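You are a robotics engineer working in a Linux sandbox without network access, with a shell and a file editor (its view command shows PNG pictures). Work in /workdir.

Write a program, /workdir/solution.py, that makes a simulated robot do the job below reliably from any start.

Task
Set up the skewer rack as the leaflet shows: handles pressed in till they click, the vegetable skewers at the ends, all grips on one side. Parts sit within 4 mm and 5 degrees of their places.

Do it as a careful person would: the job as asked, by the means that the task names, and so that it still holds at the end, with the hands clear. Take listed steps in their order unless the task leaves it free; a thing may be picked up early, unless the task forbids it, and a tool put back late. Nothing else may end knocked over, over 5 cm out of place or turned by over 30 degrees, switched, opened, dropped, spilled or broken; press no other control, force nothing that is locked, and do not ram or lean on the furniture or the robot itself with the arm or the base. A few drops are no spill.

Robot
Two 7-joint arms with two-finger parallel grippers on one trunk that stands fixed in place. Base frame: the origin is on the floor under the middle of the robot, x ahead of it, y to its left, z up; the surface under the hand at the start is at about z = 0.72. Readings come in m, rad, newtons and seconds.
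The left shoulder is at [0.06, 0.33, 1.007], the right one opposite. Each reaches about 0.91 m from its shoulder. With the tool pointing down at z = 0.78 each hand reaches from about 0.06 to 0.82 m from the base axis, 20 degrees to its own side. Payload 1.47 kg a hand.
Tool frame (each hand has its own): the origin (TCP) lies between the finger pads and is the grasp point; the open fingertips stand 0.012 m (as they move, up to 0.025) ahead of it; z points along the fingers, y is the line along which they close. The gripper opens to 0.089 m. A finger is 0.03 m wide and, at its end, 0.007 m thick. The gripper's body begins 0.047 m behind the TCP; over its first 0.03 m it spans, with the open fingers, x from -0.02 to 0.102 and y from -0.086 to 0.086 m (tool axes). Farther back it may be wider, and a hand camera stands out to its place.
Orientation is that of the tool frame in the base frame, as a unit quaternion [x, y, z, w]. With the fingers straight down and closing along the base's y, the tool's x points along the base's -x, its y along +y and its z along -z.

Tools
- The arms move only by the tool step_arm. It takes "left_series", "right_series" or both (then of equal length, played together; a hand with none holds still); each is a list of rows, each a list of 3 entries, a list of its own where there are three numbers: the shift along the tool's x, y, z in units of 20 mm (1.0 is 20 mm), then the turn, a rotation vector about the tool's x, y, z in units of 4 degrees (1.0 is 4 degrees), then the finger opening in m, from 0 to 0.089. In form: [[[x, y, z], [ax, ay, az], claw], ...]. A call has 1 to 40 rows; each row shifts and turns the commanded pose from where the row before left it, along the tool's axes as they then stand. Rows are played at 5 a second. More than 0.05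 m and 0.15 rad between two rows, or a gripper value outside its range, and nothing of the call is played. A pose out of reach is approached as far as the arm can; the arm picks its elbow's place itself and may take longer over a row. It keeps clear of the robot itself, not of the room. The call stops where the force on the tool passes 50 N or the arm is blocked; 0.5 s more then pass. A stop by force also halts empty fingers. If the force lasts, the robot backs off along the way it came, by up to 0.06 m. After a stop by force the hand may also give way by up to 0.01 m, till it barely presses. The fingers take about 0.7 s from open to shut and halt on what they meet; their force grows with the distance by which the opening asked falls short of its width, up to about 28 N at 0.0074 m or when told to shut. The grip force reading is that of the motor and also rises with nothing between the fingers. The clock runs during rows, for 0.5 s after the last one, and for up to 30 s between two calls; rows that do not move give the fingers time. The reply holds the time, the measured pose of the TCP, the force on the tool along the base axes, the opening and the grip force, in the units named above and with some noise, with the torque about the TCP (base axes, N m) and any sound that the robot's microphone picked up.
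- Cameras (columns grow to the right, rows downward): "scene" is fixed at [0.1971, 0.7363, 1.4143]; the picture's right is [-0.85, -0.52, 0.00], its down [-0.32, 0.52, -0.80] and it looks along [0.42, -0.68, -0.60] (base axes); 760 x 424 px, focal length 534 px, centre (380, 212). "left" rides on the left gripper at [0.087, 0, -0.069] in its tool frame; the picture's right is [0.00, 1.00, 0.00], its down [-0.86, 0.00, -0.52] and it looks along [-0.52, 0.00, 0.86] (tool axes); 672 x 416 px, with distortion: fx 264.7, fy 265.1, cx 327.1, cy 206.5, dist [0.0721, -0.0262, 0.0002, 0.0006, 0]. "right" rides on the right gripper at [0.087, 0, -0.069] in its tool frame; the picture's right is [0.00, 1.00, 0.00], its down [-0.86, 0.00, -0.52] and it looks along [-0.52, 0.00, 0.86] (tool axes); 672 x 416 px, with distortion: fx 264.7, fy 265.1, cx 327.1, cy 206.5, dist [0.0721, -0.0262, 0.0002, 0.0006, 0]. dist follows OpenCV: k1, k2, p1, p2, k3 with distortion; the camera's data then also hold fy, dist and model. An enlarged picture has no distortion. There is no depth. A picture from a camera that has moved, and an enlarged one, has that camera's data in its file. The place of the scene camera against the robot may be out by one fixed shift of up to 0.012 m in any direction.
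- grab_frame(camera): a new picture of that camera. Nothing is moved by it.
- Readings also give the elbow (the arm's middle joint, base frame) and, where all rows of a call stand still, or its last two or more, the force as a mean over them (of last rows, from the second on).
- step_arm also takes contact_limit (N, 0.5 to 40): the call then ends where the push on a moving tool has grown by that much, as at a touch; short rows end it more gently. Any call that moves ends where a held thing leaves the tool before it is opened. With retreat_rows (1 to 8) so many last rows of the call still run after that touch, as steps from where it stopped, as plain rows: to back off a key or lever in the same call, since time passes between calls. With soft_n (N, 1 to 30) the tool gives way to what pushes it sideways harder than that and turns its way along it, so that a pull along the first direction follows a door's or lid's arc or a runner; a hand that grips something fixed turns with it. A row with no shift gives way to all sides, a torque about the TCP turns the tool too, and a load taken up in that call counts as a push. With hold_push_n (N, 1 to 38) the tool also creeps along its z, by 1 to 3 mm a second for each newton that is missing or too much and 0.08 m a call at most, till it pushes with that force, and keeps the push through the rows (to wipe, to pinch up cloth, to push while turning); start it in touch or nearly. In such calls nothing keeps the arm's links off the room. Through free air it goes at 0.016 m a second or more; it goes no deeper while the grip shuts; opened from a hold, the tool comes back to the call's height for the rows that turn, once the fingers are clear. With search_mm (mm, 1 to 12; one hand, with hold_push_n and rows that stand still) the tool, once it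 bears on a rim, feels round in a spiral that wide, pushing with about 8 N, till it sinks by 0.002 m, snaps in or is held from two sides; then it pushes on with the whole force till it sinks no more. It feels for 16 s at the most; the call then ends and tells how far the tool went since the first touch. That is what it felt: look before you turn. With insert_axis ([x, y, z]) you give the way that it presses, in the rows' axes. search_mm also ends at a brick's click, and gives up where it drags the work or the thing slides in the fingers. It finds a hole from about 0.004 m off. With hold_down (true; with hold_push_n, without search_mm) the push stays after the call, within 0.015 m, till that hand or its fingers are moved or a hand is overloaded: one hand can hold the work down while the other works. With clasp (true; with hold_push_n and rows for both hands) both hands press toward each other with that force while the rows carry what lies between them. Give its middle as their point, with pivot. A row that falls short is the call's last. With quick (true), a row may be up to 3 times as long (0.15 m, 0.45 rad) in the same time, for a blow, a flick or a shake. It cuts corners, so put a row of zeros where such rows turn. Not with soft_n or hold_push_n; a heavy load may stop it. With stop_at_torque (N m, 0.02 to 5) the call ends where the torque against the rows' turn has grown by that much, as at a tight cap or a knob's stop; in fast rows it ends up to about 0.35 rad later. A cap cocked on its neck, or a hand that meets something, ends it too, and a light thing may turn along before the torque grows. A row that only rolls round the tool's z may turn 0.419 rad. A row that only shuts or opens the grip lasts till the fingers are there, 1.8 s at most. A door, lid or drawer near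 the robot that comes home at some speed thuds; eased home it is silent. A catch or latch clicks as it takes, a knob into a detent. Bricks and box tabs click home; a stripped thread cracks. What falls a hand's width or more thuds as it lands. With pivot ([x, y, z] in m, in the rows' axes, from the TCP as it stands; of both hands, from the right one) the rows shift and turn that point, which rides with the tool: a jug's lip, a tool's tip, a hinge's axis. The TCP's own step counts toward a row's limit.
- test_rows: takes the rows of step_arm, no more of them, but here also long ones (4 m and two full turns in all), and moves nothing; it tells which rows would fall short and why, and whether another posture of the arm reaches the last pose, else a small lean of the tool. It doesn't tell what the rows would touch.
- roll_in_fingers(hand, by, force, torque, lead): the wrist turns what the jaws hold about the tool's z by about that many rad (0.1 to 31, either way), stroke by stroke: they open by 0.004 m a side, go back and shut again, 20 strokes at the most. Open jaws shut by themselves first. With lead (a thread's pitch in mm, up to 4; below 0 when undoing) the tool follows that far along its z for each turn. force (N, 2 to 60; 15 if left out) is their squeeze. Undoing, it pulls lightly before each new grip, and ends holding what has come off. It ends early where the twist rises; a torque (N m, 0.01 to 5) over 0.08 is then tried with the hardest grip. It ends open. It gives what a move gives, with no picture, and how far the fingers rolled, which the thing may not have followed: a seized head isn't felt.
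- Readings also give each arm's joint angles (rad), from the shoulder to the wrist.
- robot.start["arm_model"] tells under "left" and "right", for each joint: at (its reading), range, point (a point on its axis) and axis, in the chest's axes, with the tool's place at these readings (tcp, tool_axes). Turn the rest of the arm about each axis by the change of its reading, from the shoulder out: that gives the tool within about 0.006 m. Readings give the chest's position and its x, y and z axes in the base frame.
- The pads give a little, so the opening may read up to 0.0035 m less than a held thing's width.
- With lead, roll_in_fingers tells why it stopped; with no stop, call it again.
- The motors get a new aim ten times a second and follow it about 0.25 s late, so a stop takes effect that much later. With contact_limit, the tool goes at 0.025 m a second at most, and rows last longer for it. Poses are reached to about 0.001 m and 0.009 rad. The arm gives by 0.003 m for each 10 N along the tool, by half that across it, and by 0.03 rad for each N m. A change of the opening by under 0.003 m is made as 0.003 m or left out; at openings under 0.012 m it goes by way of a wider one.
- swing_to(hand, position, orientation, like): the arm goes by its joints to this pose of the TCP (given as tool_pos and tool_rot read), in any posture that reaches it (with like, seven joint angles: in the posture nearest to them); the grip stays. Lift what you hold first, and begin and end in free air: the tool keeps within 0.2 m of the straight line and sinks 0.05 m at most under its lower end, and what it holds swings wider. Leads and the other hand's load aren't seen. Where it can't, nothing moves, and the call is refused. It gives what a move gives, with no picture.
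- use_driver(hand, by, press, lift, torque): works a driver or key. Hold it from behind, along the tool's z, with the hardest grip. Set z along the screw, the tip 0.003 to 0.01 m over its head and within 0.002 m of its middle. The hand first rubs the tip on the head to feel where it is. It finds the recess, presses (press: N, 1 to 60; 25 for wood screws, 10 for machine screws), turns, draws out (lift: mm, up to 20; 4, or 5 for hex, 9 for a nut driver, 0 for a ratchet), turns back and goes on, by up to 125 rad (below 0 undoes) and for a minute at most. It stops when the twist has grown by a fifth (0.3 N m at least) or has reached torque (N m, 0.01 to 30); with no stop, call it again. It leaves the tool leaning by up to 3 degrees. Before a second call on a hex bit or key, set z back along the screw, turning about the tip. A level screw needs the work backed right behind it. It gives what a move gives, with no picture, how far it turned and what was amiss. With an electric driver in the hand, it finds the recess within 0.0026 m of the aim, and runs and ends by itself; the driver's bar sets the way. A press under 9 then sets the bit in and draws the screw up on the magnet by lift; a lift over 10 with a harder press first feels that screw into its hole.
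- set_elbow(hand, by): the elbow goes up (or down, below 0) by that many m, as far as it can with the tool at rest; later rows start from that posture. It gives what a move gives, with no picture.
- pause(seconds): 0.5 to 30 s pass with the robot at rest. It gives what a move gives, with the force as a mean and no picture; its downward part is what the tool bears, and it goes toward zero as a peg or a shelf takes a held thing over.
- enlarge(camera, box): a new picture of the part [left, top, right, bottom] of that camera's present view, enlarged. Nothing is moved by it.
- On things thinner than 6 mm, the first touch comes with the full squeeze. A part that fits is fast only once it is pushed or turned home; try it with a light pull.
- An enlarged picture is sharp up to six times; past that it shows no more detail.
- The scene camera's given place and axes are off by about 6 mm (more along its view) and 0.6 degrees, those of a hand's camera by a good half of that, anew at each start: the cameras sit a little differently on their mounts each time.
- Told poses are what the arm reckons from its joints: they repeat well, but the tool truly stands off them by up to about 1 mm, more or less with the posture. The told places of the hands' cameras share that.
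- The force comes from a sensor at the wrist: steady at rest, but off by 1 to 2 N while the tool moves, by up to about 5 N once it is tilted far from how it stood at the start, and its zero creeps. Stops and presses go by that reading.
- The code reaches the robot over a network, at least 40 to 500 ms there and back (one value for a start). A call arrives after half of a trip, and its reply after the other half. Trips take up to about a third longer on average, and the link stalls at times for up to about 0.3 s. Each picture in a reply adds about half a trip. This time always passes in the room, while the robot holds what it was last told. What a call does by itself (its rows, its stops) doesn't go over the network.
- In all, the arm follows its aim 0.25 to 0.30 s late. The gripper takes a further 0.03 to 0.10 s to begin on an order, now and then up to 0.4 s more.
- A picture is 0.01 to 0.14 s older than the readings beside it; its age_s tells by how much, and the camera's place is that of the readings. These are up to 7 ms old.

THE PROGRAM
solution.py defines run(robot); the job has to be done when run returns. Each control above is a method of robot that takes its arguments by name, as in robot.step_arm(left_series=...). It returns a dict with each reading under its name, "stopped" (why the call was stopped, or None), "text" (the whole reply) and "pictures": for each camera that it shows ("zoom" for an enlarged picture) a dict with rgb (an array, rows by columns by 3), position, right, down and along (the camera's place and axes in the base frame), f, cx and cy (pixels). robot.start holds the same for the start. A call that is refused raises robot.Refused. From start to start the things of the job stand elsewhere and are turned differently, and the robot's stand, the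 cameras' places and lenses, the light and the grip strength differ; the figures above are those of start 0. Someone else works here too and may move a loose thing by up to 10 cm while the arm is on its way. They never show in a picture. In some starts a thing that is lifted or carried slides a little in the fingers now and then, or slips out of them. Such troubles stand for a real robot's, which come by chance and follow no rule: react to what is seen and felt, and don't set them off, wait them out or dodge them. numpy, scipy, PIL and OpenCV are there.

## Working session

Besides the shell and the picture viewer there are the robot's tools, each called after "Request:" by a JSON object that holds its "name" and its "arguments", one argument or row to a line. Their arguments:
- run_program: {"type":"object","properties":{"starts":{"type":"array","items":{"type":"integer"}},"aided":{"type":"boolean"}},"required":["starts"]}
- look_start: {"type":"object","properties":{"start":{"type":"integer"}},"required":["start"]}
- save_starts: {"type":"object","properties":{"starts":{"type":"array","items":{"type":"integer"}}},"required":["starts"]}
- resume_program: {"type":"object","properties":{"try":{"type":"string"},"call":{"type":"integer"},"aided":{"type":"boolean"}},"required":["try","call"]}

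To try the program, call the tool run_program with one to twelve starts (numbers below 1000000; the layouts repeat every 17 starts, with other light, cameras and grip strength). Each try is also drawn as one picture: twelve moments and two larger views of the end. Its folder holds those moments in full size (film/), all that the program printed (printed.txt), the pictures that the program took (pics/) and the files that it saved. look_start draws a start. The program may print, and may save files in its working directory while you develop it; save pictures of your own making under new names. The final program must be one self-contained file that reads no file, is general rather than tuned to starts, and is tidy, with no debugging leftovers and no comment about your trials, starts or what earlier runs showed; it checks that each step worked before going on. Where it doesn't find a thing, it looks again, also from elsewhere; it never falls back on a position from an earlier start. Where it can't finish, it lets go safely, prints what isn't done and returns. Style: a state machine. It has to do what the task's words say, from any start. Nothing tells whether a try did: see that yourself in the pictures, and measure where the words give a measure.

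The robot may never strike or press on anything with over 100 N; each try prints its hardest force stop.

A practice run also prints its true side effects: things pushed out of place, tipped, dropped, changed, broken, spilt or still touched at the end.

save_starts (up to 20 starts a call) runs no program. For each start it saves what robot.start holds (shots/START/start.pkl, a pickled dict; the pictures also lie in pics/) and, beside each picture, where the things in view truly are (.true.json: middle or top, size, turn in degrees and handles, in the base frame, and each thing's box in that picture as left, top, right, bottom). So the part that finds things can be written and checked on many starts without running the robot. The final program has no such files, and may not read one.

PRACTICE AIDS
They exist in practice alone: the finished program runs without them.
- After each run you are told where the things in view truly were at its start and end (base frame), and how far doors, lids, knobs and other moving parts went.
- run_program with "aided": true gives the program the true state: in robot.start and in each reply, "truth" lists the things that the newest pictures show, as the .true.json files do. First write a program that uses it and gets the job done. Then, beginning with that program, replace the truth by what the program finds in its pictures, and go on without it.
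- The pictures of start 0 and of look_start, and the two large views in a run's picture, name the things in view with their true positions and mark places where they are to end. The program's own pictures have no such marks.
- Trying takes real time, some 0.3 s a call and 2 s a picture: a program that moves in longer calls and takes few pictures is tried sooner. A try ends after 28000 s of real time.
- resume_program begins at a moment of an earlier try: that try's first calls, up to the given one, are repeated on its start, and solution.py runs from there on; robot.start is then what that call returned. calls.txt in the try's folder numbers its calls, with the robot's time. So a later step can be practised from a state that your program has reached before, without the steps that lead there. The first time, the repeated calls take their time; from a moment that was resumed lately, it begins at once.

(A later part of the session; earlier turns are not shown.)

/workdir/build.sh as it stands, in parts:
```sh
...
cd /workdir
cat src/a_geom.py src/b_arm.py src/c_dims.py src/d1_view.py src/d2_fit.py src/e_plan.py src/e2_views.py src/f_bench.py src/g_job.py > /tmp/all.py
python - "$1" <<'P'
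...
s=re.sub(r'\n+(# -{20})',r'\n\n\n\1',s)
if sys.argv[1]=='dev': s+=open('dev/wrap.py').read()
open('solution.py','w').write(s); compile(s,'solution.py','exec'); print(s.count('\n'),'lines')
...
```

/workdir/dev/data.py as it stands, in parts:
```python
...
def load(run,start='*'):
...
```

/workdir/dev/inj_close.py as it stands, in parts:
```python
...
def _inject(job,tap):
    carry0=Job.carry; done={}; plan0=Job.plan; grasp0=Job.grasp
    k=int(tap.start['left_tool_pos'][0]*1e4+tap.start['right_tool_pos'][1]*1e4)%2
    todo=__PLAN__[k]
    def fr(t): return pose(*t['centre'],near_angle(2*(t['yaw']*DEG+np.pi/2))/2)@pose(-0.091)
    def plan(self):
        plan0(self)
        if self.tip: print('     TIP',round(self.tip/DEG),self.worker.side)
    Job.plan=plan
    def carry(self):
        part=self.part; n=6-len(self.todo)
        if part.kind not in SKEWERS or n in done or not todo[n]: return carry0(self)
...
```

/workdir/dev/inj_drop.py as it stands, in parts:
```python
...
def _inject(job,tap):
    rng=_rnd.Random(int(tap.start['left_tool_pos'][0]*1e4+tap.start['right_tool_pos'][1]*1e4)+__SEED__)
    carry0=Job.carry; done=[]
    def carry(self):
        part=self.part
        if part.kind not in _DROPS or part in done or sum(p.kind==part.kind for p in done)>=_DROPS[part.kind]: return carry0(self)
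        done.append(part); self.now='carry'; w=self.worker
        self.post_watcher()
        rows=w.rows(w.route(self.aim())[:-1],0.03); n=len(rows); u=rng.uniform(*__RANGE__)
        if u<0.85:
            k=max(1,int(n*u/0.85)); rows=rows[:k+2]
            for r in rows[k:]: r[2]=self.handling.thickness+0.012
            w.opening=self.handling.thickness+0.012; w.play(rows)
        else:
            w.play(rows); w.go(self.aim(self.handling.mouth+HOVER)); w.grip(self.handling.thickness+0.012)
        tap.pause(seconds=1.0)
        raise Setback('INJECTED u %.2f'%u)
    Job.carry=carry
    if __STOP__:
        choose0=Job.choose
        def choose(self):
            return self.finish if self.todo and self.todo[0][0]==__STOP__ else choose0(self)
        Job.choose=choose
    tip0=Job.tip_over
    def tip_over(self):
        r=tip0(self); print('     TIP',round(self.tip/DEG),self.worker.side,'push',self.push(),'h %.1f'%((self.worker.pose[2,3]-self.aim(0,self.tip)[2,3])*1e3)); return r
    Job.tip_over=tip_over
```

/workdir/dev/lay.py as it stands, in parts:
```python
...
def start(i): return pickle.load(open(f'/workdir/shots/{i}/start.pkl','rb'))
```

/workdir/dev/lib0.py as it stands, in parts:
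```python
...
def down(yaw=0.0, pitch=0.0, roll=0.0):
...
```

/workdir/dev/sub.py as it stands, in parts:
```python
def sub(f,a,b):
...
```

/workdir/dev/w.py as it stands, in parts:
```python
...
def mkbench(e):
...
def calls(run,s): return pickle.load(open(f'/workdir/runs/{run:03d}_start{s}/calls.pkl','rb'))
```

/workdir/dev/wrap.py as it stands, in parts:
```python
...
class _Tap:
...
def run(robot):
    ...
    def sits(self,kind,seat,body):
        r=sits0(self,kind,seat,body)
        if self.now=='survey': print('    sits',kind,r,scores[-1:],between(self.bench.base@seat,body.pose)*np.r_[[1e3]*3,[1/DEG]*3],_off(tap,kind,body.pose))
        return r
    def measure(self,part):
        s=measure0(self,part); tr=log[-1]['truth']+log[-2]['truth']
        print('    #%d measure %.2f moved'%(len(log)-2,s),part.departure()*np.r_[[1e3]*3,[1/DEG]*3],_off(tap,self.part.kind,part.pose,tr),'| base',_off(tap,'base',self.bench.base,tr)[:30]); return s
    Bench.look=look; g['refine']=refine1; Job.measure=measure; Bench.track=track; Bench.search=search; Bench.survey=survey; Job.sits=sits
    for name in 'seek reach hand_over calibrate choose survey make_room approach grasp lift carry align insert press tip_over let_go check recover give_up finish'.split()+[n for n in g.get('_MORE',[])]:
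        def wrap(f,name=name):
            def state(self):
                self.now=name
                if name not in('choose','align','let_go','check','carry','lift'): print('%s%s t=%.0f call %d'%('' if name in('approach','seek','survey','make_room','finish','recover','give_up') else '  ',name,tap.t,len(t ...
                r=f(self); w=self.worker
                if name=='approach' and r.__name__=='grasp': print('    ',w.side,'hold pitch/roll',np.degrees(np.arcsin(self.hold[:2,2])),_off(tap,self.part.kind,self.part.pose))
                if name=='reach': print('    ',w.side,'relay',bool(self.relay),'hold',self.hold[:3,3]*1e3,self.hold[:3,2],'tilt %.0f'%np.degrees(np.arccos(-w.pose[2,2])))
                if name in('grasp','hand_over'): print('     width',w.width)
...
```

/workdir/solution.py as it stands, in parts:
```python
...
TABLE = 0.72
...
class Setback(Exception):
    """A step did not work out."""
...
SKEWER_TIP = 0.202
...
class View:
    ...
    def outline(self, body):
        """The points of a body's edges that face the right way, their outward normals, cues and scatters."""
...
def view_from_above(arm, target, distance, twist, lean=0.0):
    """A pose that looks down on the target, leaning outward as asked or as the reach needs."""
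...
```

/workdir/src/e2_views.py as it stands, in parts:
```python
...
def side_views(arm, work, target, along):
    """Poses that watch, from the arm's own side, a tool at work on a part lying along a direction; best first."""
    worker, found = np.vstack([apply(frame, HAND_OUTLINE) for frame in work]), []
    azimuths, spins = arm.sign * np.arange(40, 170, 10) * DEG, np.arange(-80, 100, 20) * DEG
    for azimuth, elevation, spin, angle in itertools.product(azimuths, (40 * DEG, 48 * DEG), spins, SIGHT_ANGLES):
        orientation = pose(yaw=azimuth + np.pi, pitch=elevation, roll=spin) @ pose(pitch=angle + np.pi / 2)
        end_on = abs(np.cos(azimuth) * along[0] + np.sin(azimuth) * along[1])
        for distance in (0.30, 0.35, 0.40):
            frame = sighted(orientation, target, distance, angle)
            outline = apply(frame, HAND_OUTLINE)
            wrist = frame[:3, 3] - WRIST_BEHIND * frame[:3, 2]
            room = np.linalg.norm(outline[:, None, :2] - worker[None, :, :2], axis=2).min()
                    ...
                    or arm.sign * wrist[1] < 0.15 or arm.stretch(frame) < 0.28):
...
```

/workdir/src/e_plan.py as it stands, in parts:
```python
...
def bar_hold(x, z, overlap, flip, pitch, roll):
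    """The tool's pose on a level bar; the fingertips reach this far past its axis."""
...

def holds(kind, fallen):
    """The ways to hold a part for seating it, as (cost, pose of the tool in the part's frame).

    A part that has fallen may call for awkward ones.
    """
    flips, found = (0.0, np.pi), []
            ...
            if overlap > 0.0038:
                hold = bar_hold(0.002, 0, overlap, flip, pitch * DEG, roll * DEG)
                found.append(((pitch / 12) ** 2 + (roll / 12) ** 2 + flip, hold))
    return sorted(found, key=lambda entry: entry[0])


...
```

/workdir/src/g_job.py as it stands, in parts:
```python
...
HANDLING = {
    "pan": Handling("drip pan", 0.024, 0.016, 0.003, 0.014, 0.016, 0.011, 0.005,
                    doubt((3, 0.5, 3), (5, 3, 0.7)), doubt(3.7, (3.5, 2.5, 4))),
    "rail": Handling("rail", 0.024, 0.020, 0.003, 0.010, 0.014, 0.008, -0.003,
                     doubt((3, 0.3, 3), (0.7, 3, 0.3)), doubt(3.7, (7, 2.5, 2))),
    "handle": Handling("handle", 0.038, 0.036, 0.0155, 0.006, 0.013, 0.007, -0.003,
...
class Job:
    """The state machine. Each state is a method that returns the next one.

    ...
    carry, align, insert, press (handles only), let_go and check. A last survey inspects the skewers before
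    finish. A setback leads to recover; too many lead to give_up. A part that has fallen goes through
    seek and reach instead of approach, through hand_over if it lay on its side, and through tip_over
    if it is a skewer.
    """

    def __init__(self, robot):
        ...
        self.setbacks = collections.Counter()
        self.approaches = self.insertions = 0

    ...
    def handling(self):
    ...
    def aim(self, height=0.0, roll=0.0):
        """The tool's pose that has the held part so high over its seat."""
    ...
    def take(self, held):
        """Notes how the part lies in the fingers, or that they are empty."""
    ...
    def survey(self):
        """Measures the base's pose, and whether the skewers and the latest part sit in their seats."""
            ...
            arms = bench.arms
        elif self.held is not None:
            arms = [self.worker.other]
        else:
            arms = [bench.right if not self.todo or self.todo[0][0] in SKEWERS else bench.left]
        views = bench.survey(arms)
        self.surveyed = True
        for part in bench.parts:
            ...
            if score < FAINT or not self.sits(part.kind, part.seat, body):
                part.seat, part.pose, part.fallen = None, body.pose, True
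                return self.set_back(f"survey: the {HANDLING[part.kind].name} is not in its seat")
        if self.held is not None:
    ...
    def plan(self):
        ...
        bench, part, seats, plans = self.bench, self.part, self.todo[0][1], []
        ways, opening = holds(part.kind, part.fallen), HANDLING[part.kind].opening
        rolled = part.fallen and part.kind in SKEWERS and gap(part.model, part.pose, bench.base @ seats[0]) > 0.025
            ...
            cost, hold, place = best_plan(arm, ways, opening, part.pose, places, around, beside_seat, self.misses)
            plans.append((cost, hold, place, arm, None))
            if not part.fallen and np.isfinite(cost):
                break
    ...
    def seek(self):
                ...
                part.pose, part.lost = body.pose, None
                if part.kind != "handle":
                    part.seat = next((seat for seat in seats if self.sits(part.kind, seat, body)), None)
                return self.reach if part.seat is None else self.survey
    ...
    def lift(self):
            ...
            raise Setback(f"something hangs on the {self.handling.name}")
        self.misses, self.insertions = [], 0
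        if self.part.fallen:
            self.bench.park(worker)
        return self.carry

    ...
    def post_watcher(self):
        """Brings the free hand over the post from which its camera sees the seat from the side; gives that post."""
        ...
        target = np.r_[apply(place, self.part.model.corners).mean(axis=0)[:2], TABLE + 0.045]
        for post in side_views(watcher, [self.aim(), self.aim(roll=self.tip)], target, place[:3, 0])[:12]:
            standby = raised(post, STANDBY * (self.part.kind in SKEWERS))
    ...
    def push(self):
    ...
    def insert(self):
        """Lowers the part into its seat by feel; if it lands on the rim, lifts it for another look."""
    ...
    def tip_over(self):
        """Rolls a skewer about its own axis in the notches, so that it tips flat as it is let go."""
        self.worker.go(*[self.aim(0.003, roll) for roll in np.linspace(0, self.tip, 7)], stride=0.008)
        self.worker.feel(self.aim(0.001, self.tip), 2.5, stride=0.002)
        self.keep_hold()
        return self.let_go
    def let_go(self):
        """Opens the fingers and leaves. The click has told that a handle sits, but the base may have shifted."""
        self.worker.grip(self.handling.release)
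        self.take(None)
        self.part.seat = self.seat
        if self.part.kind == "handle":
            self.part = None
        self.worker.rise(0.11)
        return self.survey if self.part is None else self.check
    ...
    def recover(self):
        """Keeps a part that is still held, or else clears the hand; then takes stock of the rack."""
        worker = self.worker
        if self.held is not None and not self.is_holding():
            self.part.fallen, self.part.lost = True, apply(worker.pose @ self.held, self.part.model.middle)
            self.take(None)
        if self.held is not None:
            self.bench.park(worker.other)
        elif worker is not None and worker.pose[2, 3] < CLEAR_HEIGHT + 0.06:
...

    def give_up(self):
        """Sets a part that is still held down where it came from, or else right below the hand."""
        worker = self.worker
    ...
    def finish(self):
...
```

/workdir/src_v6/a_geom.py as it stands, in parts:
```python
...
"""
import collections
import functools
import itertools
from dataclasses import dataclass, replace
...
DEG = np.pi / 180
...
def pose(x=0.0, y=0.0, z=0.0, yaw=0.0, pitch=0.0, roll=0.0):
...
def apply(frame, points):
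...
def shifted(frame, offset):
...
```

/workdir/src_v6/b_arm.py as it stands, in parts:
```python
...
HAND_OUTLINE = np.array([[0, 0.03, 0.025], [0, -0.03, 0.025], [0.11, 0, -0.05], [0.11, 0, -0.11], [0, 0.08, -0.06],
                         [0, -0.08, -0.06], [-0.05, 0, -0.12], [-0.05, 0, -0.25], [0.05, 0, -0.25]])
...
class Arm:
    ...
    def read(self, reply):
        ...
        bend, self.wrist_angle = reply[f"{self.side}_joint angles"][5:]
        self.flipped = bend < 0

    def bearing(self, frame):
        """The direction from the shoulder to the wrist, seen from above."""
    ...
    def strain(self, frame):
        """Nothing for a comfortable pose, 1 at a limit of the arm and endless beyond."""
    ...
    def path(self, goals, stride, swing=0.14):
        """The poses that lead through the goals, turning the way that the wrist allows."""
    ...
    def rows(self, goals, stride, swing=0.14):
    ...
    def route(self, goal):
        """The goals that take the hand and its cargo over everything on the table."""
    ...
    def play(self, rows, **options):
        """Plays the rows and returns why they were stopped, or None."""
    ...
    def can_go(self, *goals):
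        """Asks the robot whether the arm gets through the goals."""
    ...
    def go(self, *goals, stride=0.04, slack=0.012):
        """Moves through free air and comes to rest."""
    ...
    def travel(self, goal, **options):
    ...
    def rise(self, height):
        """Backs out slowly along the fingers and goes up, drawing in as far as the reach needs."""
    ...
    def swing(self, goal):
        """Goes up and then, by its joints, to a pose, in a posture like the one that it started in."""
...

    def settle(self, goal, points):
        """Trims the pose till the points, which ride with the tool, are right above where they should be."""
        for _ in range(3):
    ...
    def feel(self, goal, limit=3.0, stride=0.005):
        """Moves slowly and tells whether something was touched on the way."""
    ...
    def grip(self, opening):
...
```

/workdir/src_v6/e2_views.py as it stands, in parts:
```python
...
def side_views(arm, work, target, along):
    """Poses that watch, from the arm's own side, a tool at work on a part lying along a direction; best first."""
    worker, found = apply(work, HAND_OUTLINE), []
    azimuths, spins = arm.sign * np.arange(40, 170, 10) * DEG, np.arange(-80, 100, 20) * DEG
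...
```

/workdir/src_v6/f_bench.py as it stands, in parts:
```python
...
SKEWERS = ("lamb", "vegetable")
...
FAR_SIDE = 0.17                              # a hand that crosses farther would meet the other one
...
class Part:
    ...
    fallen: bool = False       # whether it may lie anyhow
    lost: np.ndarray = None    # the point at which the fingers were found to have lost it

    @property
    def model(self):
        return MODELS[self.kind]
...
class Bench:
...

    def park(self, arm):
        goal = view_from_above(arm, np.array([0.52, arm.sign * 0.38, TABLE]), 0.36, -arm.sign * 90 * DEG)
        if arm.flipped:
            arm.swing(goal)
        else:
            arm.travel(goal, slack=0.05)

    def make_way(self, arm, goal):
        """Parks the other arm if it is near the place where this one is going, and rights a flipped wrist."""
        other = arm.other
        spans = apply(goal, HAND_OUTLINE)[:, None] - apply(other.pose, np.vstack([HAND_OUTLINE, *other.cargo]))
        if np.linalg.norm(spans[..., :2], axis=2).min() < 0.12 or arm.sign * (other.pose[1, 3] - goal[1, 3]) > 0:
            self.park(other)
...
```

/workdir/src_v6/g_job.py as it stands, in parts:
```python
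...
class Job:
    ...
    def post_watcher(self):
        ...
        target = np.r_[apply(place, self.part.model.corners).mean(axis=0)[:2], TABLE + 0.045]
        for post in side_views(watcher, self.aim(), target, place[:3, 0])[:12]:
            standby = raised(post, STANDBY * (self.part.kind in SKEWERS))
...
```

View /workdir/v/a.png

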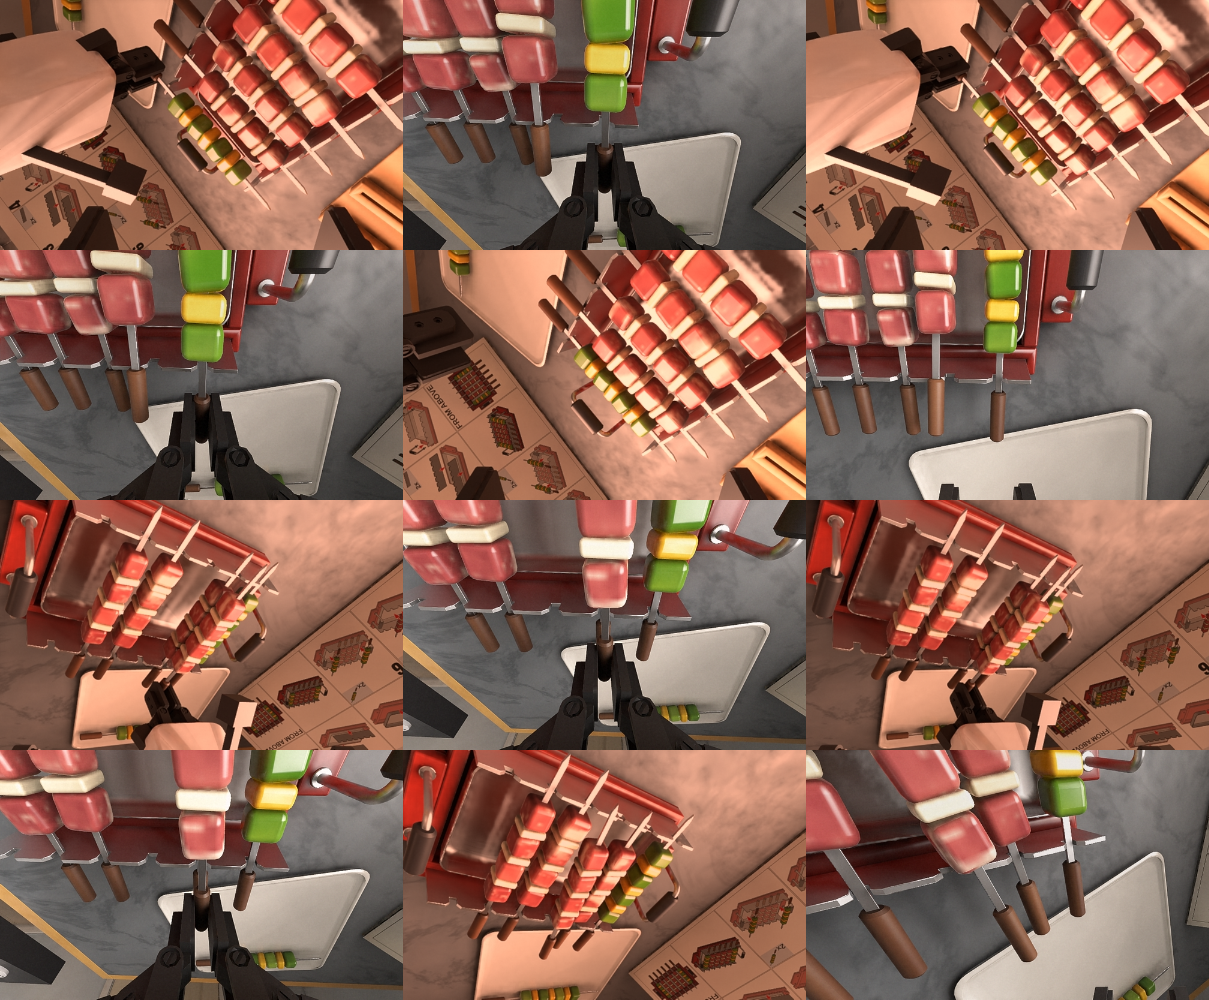

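```bash
cd /workdir && cat > /tmp/ed.py <<'E'
import sys; sys.path.insert(0,'dev')
from sub import sub
# the watcher leaves before a skewer is tipped
sub('src/e2_views.py','np.vstack([apply(frame, HAND_OUTLINE) for frame in work]), []','apply(work, HAND_OUTLINE), []')
sub('src/g_job.py','side_views(watcher, [self.aim(), self.aim(roll=self.tip)], target','side_views(watcher, self.aim(), target')
sub('src/g_job.py','''        self.worker.go(*[self.aim(0.003, roll) for roll in np.linspace(0, self.tip, 7)], stride=0.008)
        self.worker.feel(self.aim(0.001, self.tip), 2.5, stride=0.002)
''','''        worker = self.worker
        self.bench.park(worker.other)
        worker.other.raise_elbow()
        worker.go(*[self.aim(0.003, roll) for roll in np.linspace(0, self.tip, 7)], stride=0.008)
        worker.feel(self.aim(0.001, self.tip), 2.5, stride=0.002)
''')
sub('src/g_job.py','''        """Opens the fingers and leaves. The click has told that a handle sits, but the base may have shifted."""
''','''        """Opens the fingers and leaves. A press or a tip may have shifted other things, so it calls for a survey."""
''')
sub('src/g_job.py','''        if self.part.kind == "handle":
            self.part = None
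''','''        if self.part.kind == "handle" or self.tip:
            self.part = None
''')
sub('src/b_arm.py','''        self.flipped = bend < 0
''','''        self.flipped = bend < 0
        self.elbow = np.array(reply[f"{self.side}_elbow"])
''')
sub('src/b_arm.py','''    def settle(self, goal, points):
''','''    def raise_elbow(self):
        """Takes an elbow that has swung in toward the other arm up and out of its way."""
        if self.sign * self.elbow[1] < 0.25:
            with contextlib.suppress(self.robot.Refused):
                self.read(self.robot.set_elbow(hand=self.side, by=0.2))

    def settle(self, goal, points):
''')
sub('src/a_geom.py','import collections\n','import collections\nimport contextlib\n')
# a survey's second verdict stands
sub('src/f_bench.py','''    lost: np.ndarray = None    # the point at which the fingers were found to have lost it
''','''    lost: np.ndarray = None    # the point at which the fingers were found to have lost it
    origin: np.ndarray = None  # the pose in which it was first picked up
    disputes: int = 0          # how often a survey has found it out of its seat
''')
sub('src/g_job.py','''                part.seat, part.pose, part.fallen = None, body.pose, True
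''','''                part.seat, part.pose, part.fallen, part.disputes = None, body.pose, True, part.disputes + 1
''')
sub('src/g_job.py','''                if part.kind != "handle":
                    part.seat = next(''','''                if part.kind != "handle" and part.disputes < 2:
                    part.seat = next(''')
# leaning skewers
sub('src/e_plan.py','''def holds(kind, fallen):
    """The ways to hold a part for seating it, as (cost, pose of the tool in the part's frame).

    A part that has fallen may call for awkward ones.
''','''def holds(kind, fallen, slope):
    """The ways to hold a part for seating it, as (cost, pose of the tool in the part's frame).

    A part that has fallen may call for awkward ones. A skewer that slopes up is held higher and deeper.
''')
sub('src/e_plan.py','''                hold = bar_hold(0.002, 0, overlap, flip, pitch * DEG, roll * DEG)
''','''                x, overlap = 0.002 + 0.014 * max(slope, 0), min(overlap + 0.01 * abs(slope), 0.009)
                hold = bar_hold(x, 0, overlap, flip, pitch * DEG, roll * DEG)
''')
sub('src/g_job.py','ways, opening = holds(part.kind, part.fallen), HANDLING','ways, opening = holds(part.kind, part.fallen, part.fallen * part.pose[2, 0]), HANDLING')
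sub('src/g_job.py','''            plans.append((cost, hold, place, arm, None))
''','''            plans.append((cost + 3 * (part.kind in SKEWERS and arm is bench.left), hold, place, arm, None))
''')
# put back
sub('src/g_job.py','''        self.misses, self.insertions = [], 0
        if self.part.fallen:
            self.bench.park(worker)
''','''        self.misses, self.insertions, self.fumbles = [], 0, 0
        if self.part.fallen:
            self.bench.park(worker)
        else:
            self.part.origin = self.part.pose
''')
sub('src/g_job.py','self.approaches = self.insertions = 0','self.approaches = self.insertions = self.fumbles = 0')
sub('src/g_job.py','''        if self.held is not None:
            self.bench.park(worker.other)
        elif''','''        if self.held is not None:
            self.bench.park(worker.other)
            self.fumbles += 1
            if self.fumbles % 2 == 0 and self.part.kind in SKEWERS and self.part.origin is not None:
                return self.put_back
        elif''')
sub('src/g_job.py','''    def give_up(self):
''','''    def put_back(self):
        """Lays a badly held skewer back where it first lay, along an arc about its tip, which may hang down."""
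        worker, part = self.worker, self.part
        hold = pose(roll=-np.arctan(self.hold[2, 1] / self.hold[1, 1])) @ self.hold
        sags = np.linspace(65 * DEG, 0, 8)
        arc = [part.origin @ pose(x=SKEWER_TIP * (1 - np.cos(sag)), z=SKEWER_TIP * np.sin(sag)) @ hold for sag in sags]
        if worker.sign * part.origin[1, 3] < -FAR_SIDE or not worker.can_go(*arc):
            return self.survey
        worker.rise(max(0.03, arc[0][2, 3] - worker.pose[2, 3]))
        worker.go(arc[0], stride=0.02, slack=0.04)
        worker.play(worker.rows(arc[1:], 0.005), contact_limit=6)
        worker.grip(self.handling.release)
        self.take(None)
        part.pose, part.fallen, self.surveyed = part.origin, True, False
        worker.rise(0.11)
        return self.survey

    def give_up(self):
''')
sub('src/g_job.py','''    finish. A setback leads to recover; too many lead to give_up. A part that has fallen goes through
    seek and reach instead of approach, through hand_over if it lay on its side, and through tip_over
    if it is a skewer.
''','''    finish. A setback leads to recover, a second one with the same hold on a skewer to put_back, and too
    many to give_up. A part that has fallen goes through seek and reach instead of approach, through
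    hand_over if it lay on its side, and through tip_over if it is a skewer.
''')
sub('dev/wrap.py',"check recover give_up","check recover put_back give_up")
E
python /tmp/ed.py && ./build.sh final && python dev/lint.py; head -16 src/a_geom.py; grep -n "holds(" src/*.py dev/t4.py; python - <<'E'
import pickle
C=pickle.load(open('/workdir/runs/030_start80/calls.pkl','rb'))
for i,(n,k,r) in enumerate(C):
    if r.get('stopped') and 'as was asked' not in r['stopped']: print(i,n,k.get('contact_limit'),r['stopped'][:200],r['right_tool_pos'],r['right_wrist_force'],C[i-1][2]['right_tool_pos'])
E
grep -n -A3 "STOPPED" runs/030_start80/out.txt | cut -c1-220; cp dev/final_027.py solution.py
```

```text
1886 lines
undefined set()
unused {None}
attrs never read set()
attrs never set set()
long lines [] 1886
"""Sets up the skewer rack: drip pan, rails, handles, lamb skewers, vegetable skewers.

The hand cameras find every thing by fitting a model of its edges and colours to their pictures.
One hand carries a part while the other watches from the side. Lengths are in metres, angles in
radians, and a pose is a 4 x 4 matrix.
"""
import collections
import contextlib
import functools
import itertools
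from dataclasses import dataclass, replace

import cv2
import numpy as np
from scipy.spatial.transform import Rotation

src/e_plan.py:14:def holds(kind, fallen, slope):
src/e_plan.py:42:def flat_holds(kind):
src/e_plan.py:63:def base_holds():
src/g_job.py:151:        hold = bench.base @ min(base_holds(), key=lambda hold: effort(arm, bench.base @ hold)
src/g_job.py:187:        ways, opening = holds(part.kind, part.fallen, part.fallen * part.pose[2, 0]), HANDLING[part.kind].opening
src/g_job.py:201:                cost, hold, meeting = best_plan(arm, flat_holds(part.kind), flat.opening, part.pose,
379 step_arm 4 stopped in row 4 (right hand): the force on the tool passed its limit at 56 N (the readings are from after the stop) (hand on the other arm); the commanded pose is now the measured one [0.5265, -0.3321, 0.986] [-0.4, -0.5, 0.0] [0.5248, -0.3317, 0.9848]
381 step_arm None stopped in row 1 (left hand): the arm was blocked (arm near the other arm); the commanded pose is now the measured one [0.5264, -0.3321, 0.9862] [-0.4, -0.3, 0.0] [0.5264, -0.3321, 0.9863]
183:      STOPPED stopped in row 4 (right hand): the force on the tool passed its limit at 56 N (the readings are from after the stop) (hand on the other arm); the commanded pose is now the measured one t 945.9 call 380 
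184-reach: the hand met something above the lamb skewer
185-recover t=946 call 380 
186:      STOPPED stopped in row 1 (left hand): the arm was blocked (arm near the other arm); the commanded pose is now the measured one t 947.4 call 382 [[0.5469, -0.1358, 0.8124]]
187-recover: the left arm stopped: stopped in row 1 (left hand): the arm was blocked (arm near the other arm); the commanded pose is now the measured one
188-recover t=947 call 382 
189-survey t=951 call 385 
```

```bash
cd /workdir && cat > /tmp/ed.py <<'E'
import sys; sys.path.insert(0,'dev')
from sub import sub
sub('src/f_bench.py','''    def park(self, arm):
        goal = view_from_above(arm, np.array([0.52, arm.sign * 0.38, TABLE]), 0.36, -arm.sign * 90 * DEG)
        if arm.flipped:
            arm.swing(goal)
        else:
            arm.travel(goal, slack=0.05)
''','''    def park(self, arm, aside=0.38):
        goal = view_from_above(arm, np.array([0.52, arm.sign * aside, TABLE]), 0.36, -arm.sign * 90 * DEG)
        if arm.flipped:
            arm.swing(goal)
        else:
            arm.travel(goal, slack=0.05)

    def withdraw(self, arm):
        """Parks an arm far out and with its elbow up, for the other one to lean over to its side."""
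        self.park(arm, aside=0.56)
        arm.raise_elbow()
''')
sub('src/f_bench.py','''        other = arm.other
        spans = apply(goal, HAND_OUTLINE)[:, None] - apply(other.pose, np.vstack([HAND_OUTLINE, *other.cargo]))
        if np.linalg''','''        other, outline = arm.other, apply(goal, HAND_OUTLINE)
        spans = outline[:, None] - apply(other.pose, np.vstack([HAND_OUTLINE, *other.cargo]))
        if np.max(other.sign * outline[:, 1]) > FAR_SIDE + 0.03:
            self.withdraw(other)
        elif np.linalg''')
sub('src/g_job.py','''        self.bench.park(worker.other)
        worker.other.raise_elbow()
''','''        self.bench.withdraw(worker.other)
''')
sub('src/b_arm.py','''        """Takes an elbow that has swung in toward the other arm up and out of its way."""
''','''        """Takes the elbow up if it has swung in toward the other arm."""
''')
E
python /tmp/ed.py && ./build.sh final && python dev/lint.py; cp dev/final_027.py solution.py
cat > /tmp/p.py <<'E'
import sys; sys.path.insert(0,'/workdir/dev')
from w import *
# how far do hands cross in ordinary runs?
import glob
for s in (67,69,71,74,75,76,78,79,80,81,82,83):
    L=load(24,s); m={'left':-1,'right':-1}
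    for e in L:
        if 'side' in e and e['tag'] in('survey','approach','choose','make_room'):
            a=e['side']; sg=1 if a=='left' else -1
            m[a]=max(m[a],np.max(-sg*apply(e['tools'][a][0],HAND_OUTLINE)[:,1]))
    print(s,{k:round(v,3) for k,v in m.items()})
b=mkbench(L[-5])
for a in b.arms:
    g=view_from_above(a,np.array([0.52,a.sign*0.56,TABLE]),0.36,-a.sign*90*DEG); print(g[:3,3]*1e3,a.strain(g))
E
python /tmp/p.py
cat > dev/inj_mix.py <<'E'


# ---- drops near the rack, feigned falls, forced put-backs
import random as _rnd
def _inject(job,tap):
    rng=_rnd.Random(int(tap.start['left_tool_pos'][0]*1e4+tap.start['right_tool_pos'][1]*1e4)+__SEED__)
    todo=rng.choice(__PLAN__); carry0=Job.carry; align0=Job.align; tip0=Job.tip_over; done=set(); fum=collections.Counter()
    def what(self): return todo[6-len(self.todo)] if self.part.kind in SKEWERS else None
    def carry(self):
        n=len(self.todo); w=self.worker; self.now='carry'
        if n in done or not isinstance(what(self),tuple): return carry0(self)
        done.add(n); self.post_watcher()
        rows=w.rows(w.route(self.aim())[:-1],0.03); u=rng.uniform(*what(self))
        k=max(1,int(len(rows)*u/0.85)); rows=rows[:k+2]
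        for r in rows[k:]: r[2]=self.handling.thickness+0.012
        w.opening=self.handling.thickness+0.012; w.play(rows); tap.pause(seconds=1.0)
        raise Setback('INJECTED u %.2f'%u)
    def align(self):
        n=len(self.todo); w=self.worker; self.now='align'
        if what(self)=='back' and fum[n]<2:
            fum[n]+=1; raise Setback('INJECTED fumble')
        return align0(self)
    def tip_over(self):
        r=tip0(self); print('     TIP',round(self.tip/DEG),self.worker.side,'push',self.push(),'h %.1f'%((self.worker.pose[2,3]-self.aim(0,self.tip)[2,3])*1e3),'elbow',self.worker.other.elbow*100); return r
    Job.carry=carry; Job.align=align; Job.tip_over=tip_over
E
./build.sh dev; sed "s/__SEED__/5/; s/__PLAN__/[[(.6,.72),(.6,.72),'back',(.6,.72),0,(.55,.7)],[0,(.62,.72),(.6,.72),0,(.6,.72),'back'],['back',0,0,'back',0,'back']]/" dev/inj_mix.py >> solution.py; python -c "compile(open('solution.py').read(),'s','exec')"
```

```text
1892 lines
undefined set()
unused {None}
attrs never read set()
attrs never set set()
long lines [] 1892
67 {'left': np.float64(0.134), 'right': np.float64(0.101)}
69 {'left': np.float64(0.16), 'right': np.float64(0.06)}
71 {'left': np.float64(0.127), 'right': np.float64(0.114)}
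74 {'left': np.float64(0.127), 'right': np.float64(0.129)}
75 {'left': np.float64(0.128), 'right': np.float64(0.138)}
76 {'left': np.float64(0.128), 'right': np.float64(0.136)}
78 {'left': np.float64(0.128), 'right': np.float64(0.114)}
79 {'left': np.float64(0.113), 'right': np.float64(0.137)}
80 {'left': np.float64(0.128), 'right': np.float64(0.129)}
81 {'left': np.float64(0.127), 'right': np.float64(0.154)}
82 {'left': np.float64(0.129), 'right': np.float64(0.139)}
83 {'left': np.float64(0.127), 'right': np.float64(0.156)}
[541.4 517.2 984.8] 0.0
[ 541.4 -517.2  984.8] 0.0
1997 lines
```

Request:
{"name": "run_program", "arguments": {
  "starts": [67,69,71,74,75,76,78,80,81,83],
  "aided": true
}}

```text
start 67: the program ran to its end; ended at 1688 s after 591 calls; force stops 0; side effects: none; picture: runs/031_start67/film.png
truly, at the start (base frame, m): skewer rack base middle [0.591, 0.023, 0.731], turned 168.0 degrees; drip pan middle [0.782, 0.296, 0.733], turned -77.0 degrees; notched rail middle [0.585, 0.318, 0.756], turned -105.0 degrees; notched rail middle [0.638, 0.304, 0.756], turned -105.0 degrees; vegetable skewer middle [0.659, -0.224, 0.737], turned -64.0 degrees; lamb skewer middle [0.642, -0.186, 0.737], turned -66.0 degrees; lamb skewer middle [0.677, -0.261, 0.737], turned -64.0 degrees; lamb skewer middle [0.729, -0.372, 0.737], turned -65.0 degrees; lamb skewer middle [0.694, -0.298, 0.737], turned -64.0 degrees; vegetable skewer middle [0.712, -0.335, 0.737], turned -65.0 degrees; rack handle middle [0.545, 0.391, 0.765], turned -15.0 degrees; rack handle middle [0.513, 0.276, 0.765], turned -15.0 degrees; rail holder middle [0.583, 0.319, 0.73], turned -105.0 degrees; skewer platter middle [0.688, -0.278, 0.725], turned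 -65.0 degrees
truly, at the end (base frame, m): skewer rack base middle [0.591, 0.023, 0.731], turned 168.0 degrees; drip pan middle [0.591, 0.024, 0.741], turned 168.0 degrees; notched rail middle [0.606, 0.092, 0.758], turned 168.0 degrees; notched rail middle [0.577, -0.047, 0.758], turned 168.0 degrees; vegetable skewer middle [0.672, -0.006, 0.778], turned -12.0 degrees; lamb skewer middle [0.639, -0.001, 0.778], turned -12.0 degrees; lamb skewer middle [0.606, 0.007, 0.778], turned -12.0 degrees; lamb skewer middle [0.539, 0.021, 0.778], turned -12.0 degrees; lamb skewer middle [0.572, 0.014, 0.778], turned -12.0 degrees; vegetable skewer middle [0.506, 0.029, 0.778], turned -12.0 degrees; rack handle middle [0.465, 0.049, 0.767], turned -12.0 degrees; rack handle middle [0.716, -0.003, 0.767], turned -12.0 degrees; rail holder middle [0.583, 0.319, 0.73], turned -105.0 degrees; skewer platter middle [0.688, -0.278, 0.725], turned -65.0 degrees; press lid middle [0.6, 0.51, 0.737], turned -90.0 degrees; press spindle middle [0.71, 0.52, 0.772], turned -90.0 degrees

start 69: the simulator could not run this start; take another

start 71: the simulator could not run this start; take another

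start 74: the simulator could not run this start; take another

start 75: the simulator could not run this start; take another

start 76: the simulator could not run this start; take another

start 78: the simulator could not run this start; take another

start 80: the program ran to its end; ended at 1238 s after 359 calls; force stops 0; side effects: none; picture: runs/031_start80/film.png
truly, at the start (base frame, m): skewer rack base middle [0.588, 0.051, 0.731], turned -174.0 degrees; drip pan middle [0.73, 0.301, 0.733], turned -86.0 degrees; notched rail middle [0.52, 0.308, 0.756], turned -69.0 degrees; notched rail middle [0.571, 0.328, 0.756], turned -69.0 degrees; vegetable skewer middle [0.652, -0.159, 0.737], turned -86.0 degrees; lamb skewer middle [0.65, -0.118, 0.737], turned -88.0 degrees; lamb skewer middle [0.654, -0.2, 0.737], turned -87.0 degrees; lamb skewer middle [0.659, -0.323, 0.737], turned -88.0 degrees; lamb skewer middle [0.655, -0.241, 0.737], turned -86.0 degrees; vegetable skewer middle [0.657, -0.282, 0.737], turned -87.0 degrees; rack handle middle [0.444, 0.343, 0.765], turned 21.0 degrees; rack handle middle [0.488, 0.232, 0.765], turned 21.0 degrees; rail holder middle [0.518, 0.308, 0.73], turned -69.0 degrees; skewer platter middle [0.657, -0.22, 0.725], turned -87.0 degrees
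truly, at the end (base frame, m): skewer rack base middle [0.588, 0.051, 0.731], turned -174.0 degrees; drip pan middle [0.589, 0.053, 0.741], turned -174.0 degrees; notched rail middle [0.595, -0.02, 0.758], turned -174.0 degrees; notched rail middle [0.58, 0.123, 0.758], turned -174.0 degrees; vegetable skewer middle [0.652, -0.159, 0.737], turned -86.0 degrees; lamb skewer middle [0.65, -0.118, 0.737], turned -88.0 degrees; lamb skewer middle [0.654, -0.2, 0.737], turned -87.0 degrees; lamb skewer middle [0.659, -0.323, 0.737], turned -88.0 degrees; lamb skewer middle [0.655, -0.241, 0.737], turned -86.0 degrees; vegetable skewer middle [0.657, -0.282, 0.737], turned -87.0 degrees; rack handle middle [0.445, 0.344, 0.765], turned 22.0 degrees; rack handle middle [0.504, 0.221, 0.742], turned -168.0 degrees; rail holder middle [0.519, 0.309, 0.73], turned -69.0 degrees; press lid middle [0.55, 0.51, 0.737], turned -90.0 degrees; press spindle middle [0.66, 0.52, 0.772], turned -90.0 degrees; skewer platter middle [0.657, -0.22, 0.725], turned -87.0 degrees

start 81: the simulator could not run this start; take another

start 83: the program ran to its end; ended at 1632 s after 604 calls; force stops 0; side effects: none; picture: runs/031_start83/film.png
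truly, at the start (base frame, m): skewer rack base middle [0.678, 0.085, 0.731], turned 173.0 degrees; drip pan middle [0.755, 0.347, 0.733], turned -79.0 degrees; notched rail middle [0.549, 0.362, 0.756], turned -68.0 degrees; notched rail middle [0.6, 0.383, 0.756], turned -68.0 degrees; vegetable skewer middle [0.681, -0.139, 0.737], turned -94.0 degrees; lamb skewer middle [0.685, -0.098, 0.737], turned -96.0 degrees; lamb skewer middle [0.678, -0.18, 0.737], turned -95.0 degrees; lamb skewer middle [0.667, -0.302, 0.737], turned -96.0 degrees; lamb skewer middle [0.674, -0.221, 0.737], turned -94.0 degrees; vegetable skewer middle [0.67, -0.262, 0.737], turned -95.0 degrees; rack handle middle [0.473, 0.396, 0.765], turned 22.0 degrees; rack handle middle [0.518, 0.285, 0.765], turned 22.0 degrees; rail holder middle [0.547, 0.362, 0.73], turned -68.0 degrees; skewer platter middle [0.679, -0.201, 0.725], turned -95.0 degrees
truly, at the end (base frame, m): skewer rack base middle [0.641, 0.091, 0.731], turned 173.0 degrees; drip pan middle [0.642, 0.092, 0.741], turned 173.0 degrees; notched rail middle [0.633, 0.02, 0.758], turned 173.0 degrees; notched rail middle [0.651, 0.161, 0.758], turned -7.0 degrees; vegetable skewer middle [0.724, 0.068, 0.778], turned -7.0 degrees; lamb skewer middle [0.691, 0.071, 0.778], turned -7.0 degrees; lamb skewer middle [0.657, 0.075, 0.778], turned -7.0 degrees; lamb skewer middle [0.59, 0.083, 0.778], turned -7.0 degrees; lamb skewer middle [0.623, 0.079, 0.778], turned -7.0 degrees; vegetable skewer middle [0.556, 0.087, 0.778], turned -7.0 degrees; rack handle middle [0.514, 0.106, 0.767], turned -7.0 degrees; rack handle middle [0.768, 0.075, 0.767], turned -7.0 degrees; rail holder middle [0.546, 0.361, 0.73], turned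 -68.0 degrees; skewer platter middle [0.679, -0.201, 0.725], turned -95.0 degrees; press lid middle [0.6, 0.56, 0.737], turned -90.0 degrees; press spindle middle [0.71, 0.57, 0.772], turned -90.0 degrees
```

```bash
cd /workdir && cp solution.py dev/exp_031.py; cp dev/final_027.py solution.py; ls -d runs/031*; for s in 69 71 74 75 76 78 81; do echo "-- $s"; ls runs/031_start$s 2>/dev/null | tr '\n' ' '; tail -2 runs/031_start$s/out.txt 2>/dev/null | cut -c1-200; tail -2 runs/031_start$s/printed.txt 2>/dev/null | cut -c1-200; done; df -h /workdir /tmp | cat; du -sh runs; free -g | head -2
```

```text
runs/031_start67
runs/031_start69
runs/031_start71
runs/031_start74
runs/031_start75
runs/031_start76
runs/031_start78
runs/031_start80
runs/031_start81
runs/031_start83
-- 69
out.txt pics printed.txt solution.py seek t=472 call 242 lamb
    #69 likeliest 0.64 err [-0.5 -1.4 -0.2] yaw -0.3 tilt 0.7/0 cpu 91
-- 71
out.txt pics printed.txt solution.py seek t=463 call 250 lamb
    #71 likeliest 0.63 err [ 1.3 -3.2  0.8] yaw -0.2 tilt 0.6/0 cpu 97
-- 74
out.txt pics printed.txt solution.py seek t=522 call 264 lamb
    #74 likeliest 0.65 err [0.3 0.8 0.9] yaw -0.4 tilt 0.1/0 cpu 91
-- 75
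out.txt pics printed.txt solution.py seek t=477 call 246 lamb
    #69 likeliest 0.67 err [0.1 1.4 2. ] yaw 0.4 tilt 0.2/0 cpu 97
-- 76
out.txt pics printed.txt solution.py seek t=422 call 225 lamb
    #72 likeliest 0.65 err [-0.5 -0.3  1.8] yaw -0.3 tilt 1.4/178 cpu 96
-- 78
out.txt pics printed.txt solution.py seek t=466 call 245 lamb
    #73 likeliest 0.57 err [-0.1 -1.   0.9] yaw -10.0 tilt 24.1/34 cpu 106
-- 81
out.txt pics printed.txt solution.py seek t=493 call 240 lamb
    #69 likeliest 0.64 err [ 0.2 -0.4 -0.7] yaw 0.5 tilt 0.9/0 cpu 91
Filesystem      Size  Used Avail Use% Mounted on
/dev/vda        252G  9.4G   72G  12% /
/dev/vda        252G  9.4G   72G  12% /
7.6G	runs
               total        used        free      shared  buff/cache   available
Mem:               3           0           3           0           0           3
```

```bash
cd /workdir && for s in 67 83; do echo "=== $s"; sed -n '/approach.*lamb/,$p' runs/031_start$s/out.txt | grep -v "track\|measure\|surveyed\|sits.*True\|width\|  grasp\|hold pitch\|  insert\|^survey t\|height\|search base\|^recover t\|^seek t\|  reach\|  tip_over\|^approach" | sed 's/\[(\[.*//' | cut -c1-150 | awk '!(/likeliest/ && (n++%2==0))' | head -50; done; echo === 80; sed -n '/approach.*handle/,$p' runs/031_start80/out.txt | grep -v "track\|surveyed\|^survey t\|search base" | cut -c1-210 | head -50
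```

```text
=== 67
align: INJECTED fumble
align: INJECTED fumble
  put_back t=472 call 243 
    #78 likeliest 0.65 err [ 2.   0.2 -0.1] yaw 0.3 tilt 0.7/0 cpu 178
     right relay False hold [ 5.  -2.8 20.1] [-0.1  0.1 -1. ] tilt 11
     TIP -45 right push [0.9 0.2 2.2] h 2.0 elbow [ 16.5  32.4 128.6]
align: INJECTED fumble
align: INJECTED fumble
  put_back t=930 call 394 
    #117 likeliest 0.64 err [ 2.9 -0.2 -0.2] yaw -0.3 tilt 0.6/0 cpu 323
     right relay False hold [ 5.  -2.8 20.1] [-0.1  0.1 -1. ] tilt 11
     TIP -45 right push [0.3 0.5 1.3] h 1.9 elbow [ 18.6  28.5 127.3]
    #127 search vegetable [0.71, 0.45, 0.69, 0.43, 0.38] ['err [ 2.   2.1 -0.2] yaw -0.5 tilt 0.1/0', 'err [1.2 2.5 0.2] yaw -1.0 tilt 0.0/0']
align: INJECTED fumble
align: INJECTED fumble
  put_back t=1382 call 518 
    #150 likeliest 0.63 err [ 1.3  0.2 -0.6] yaw -0.2 tilt 0.7/0 cpu 480
     right relay False hold [ 4.7 -1.3 19.1] [-0.1  0.1 -1. ] tilt 9
     TIP -45 right push [0.2 0.5 0.5] h 0.9 elbow [ 17.3  30.6 128.1]
finish t=1658 call 583 
The skewer rack is set up.
JUDGE ok p1.0 r0.8 r0.6 h0.4 h0.8 l-0.9 l1.3 l0.8 l1.0 v1.8 v2.0
cpu 503
=== 83
    DROP lamb from [0.595, -0.09, 0.737] tool [0.596, -0.089, 0.86] 
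    #74 likeliest 0.67 err [-1.2 -1.9 -0.2] yaw -0.5 tilt 0.1/0 cpu 145
     right relay False hold [ 3.2  0.  17. ] [-0.1 -0.  -1. ] tilt 4
align: INJECTED fumble
align: INJECTED fumble
  put_back t=624 call 281 
     TIP -39 right push [1.8 0.9 2. ] h 2.1 elbow [ 11.8  47.2 126.2]
align: INJECTED fumble
align: INJECTED fumble
  put_back t=918 call 404 
    #125 likeliest 0.65 err [-0.4 -1.7 -0.6] yaw 0.5 tilt 0.3/0 cpu 349
     right relay False hold [ 4.8 -1.3 19.1] [-0.1  0.1 -1. ] tilt 9
     TIP -45 right push [1.3 0.9 1.2] h 1.3 elbow [ 14.   38.6 128.8]
    #135 search vegetable [0.78, 0.72, 0.45, 0.46, 0.37] ['err [-1.4 -2.1 -0.3] yaw -0.2 tilt 0.1/0', 'err [-1.3 -1.9 -0.2] yaw -0.5 tilt 0.1/0']
align: INJECTED fumble
align: INJECTED fumble
  put_back t=1342 call 529 
    #158 likeliest 0.66 err [-1.  -1.8 -0.8] yaw 0.3 tilt 0.2/0 cpu 510
     right relay False hold [ 4.7 -1.3 19.1] [-0.1  0.1 -1. ] tilt 9
     TIP -45 right push [1.1 0.9 0.4] h 1.5 elbow [ 12.6  43.2 127.9]
finish t=1605 call 595 
The skewer rack is set up.
JUDGE ok p1.4 r0.8 r1.4 h0.4 h0.6 l-1.1 l-0.9 l-0.8 l-1.5 v0.8 v-1.4
cpu 532
=== 80
approach t=188 call 114 handle
     left hold pitch/roll [5. 5.] err [-0.7 -0.3 -0.2] yaw 0.0 tilt 0.2/0
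  grasp t=194 call 118 
     width 0.0156
      STOPPED stopped in row 4 (left hand): the held thing left the tool; the commanded pose is now the measured one t 209.9 call 125 [[0.4873, 0.2321, 0.8953]]
carry: the left arm stopped: stopped in row 4 (left hand): the held thing left the tool; the commanded pose is now the measured one
recover t=210 call 125 
    DROP handle from [0.488, 0.233, 0.727] tool [0.487, 0.232, 0.895] [([0.444, 0.344, 0.765], 21.0, 0), ([0.5, 0.218, 0.737], 115.0, 90)]
seek t=232 call 138 handle
    #47 likeliest 0.48 err [1.5 0.9 0.5] yaw 90.0 tilt 88.6/90 cpu 50
    #50 likeliest 0.48 err [1.3 0.8 0.5] yaw 89.7 tilt 88.9/90 cpu 88
  reach t=292 call 150 
     left relay True hold [37.1 15.3 53.2] [-0.4 -0.9 -0.3] tilt 24
  grasp t=329 call 152 
grasp: the fingers met something above the handle
recover t=333 call 154 
seek t=356 call 165 handle
    #57 likeliest 0.50 err [0.7 1.7 0.6] yaw 89.8 tilt 88.6/90 cpu 119
    #60 likeliest 0.50 err [0.5 0.8 0.4] yaw -89.9 tilt 88.8/90 cpu 162
  reach t=416 call 177 
     left relay True hold [37.6 16.3 47. ] [-0.4 -0.9  0. ] tilt 14
  grasp t=454 call 179 
grasp: the fingers met something above the handle
recover t=457 call 181 
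seek t=480 call 192 handle
    #67 likeliest 0.51 err [0.5 1.6 0.7] yaw 89.8 tilt 88.6/90 cpu 194
    #70 likeliest 0.49 err [0.4 1.1 0.6] yaw 89.9 tilt 88.8/90 cpu 276
  reach t=541 call 204 
     left relay True hold [30. 18. 47.] [ 0. -1.  0.] tilt 10
  grasp t=549 call 206 
grasp: the fingers met something above the handle
recover t=553 call 208 
seek t=578 call 219 handle
    #77 likeliest 0.49 err [0.9 1.3 1.2] yaw 89.7 tilt 88.8/90 cpu 304
    #80 likeliest 0.50 err [0.8 1.1 1. ] yaw 89.8 tilt 89.2/90 cpu 341
  reach t=639 call 231 
     left relay True hold [30.  16.9 53.2] [-0.  -0.9 -0.3] tilt 22
  grasp t=677 call 233 
grasp: the fingers met something above the handle
recover t=680 call 235 
seek t=706 call 246 handle
    #87 likeliest 0.53 err [0.6 2.  0.3] yaw 89.5 tilt 88.5/90 cpu 371
    #90 likeliest 0.52 err [0.6 1.1 0.3] yaw 89.5 tilt 88.9/90 cpu 406
  reach t=770 call 258 
     left relay True hold [30.  16.9 53.2] [-0.  -0.9 -0.3] tilt 22
  grasp t=812 call 260 
     width 0.006
      STOPPED stopped in row 3 (left hand): the held thing left the tool; the commanded pose is now the measured one t 819.7 call 265 [[0.5069, 0.2499, 0.7857]]
lift: the left arm stopped: stopped in row 3 (left hand): the held thing left the tool; the commanded pose is now the measured one
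recover t=820 call 265 
```

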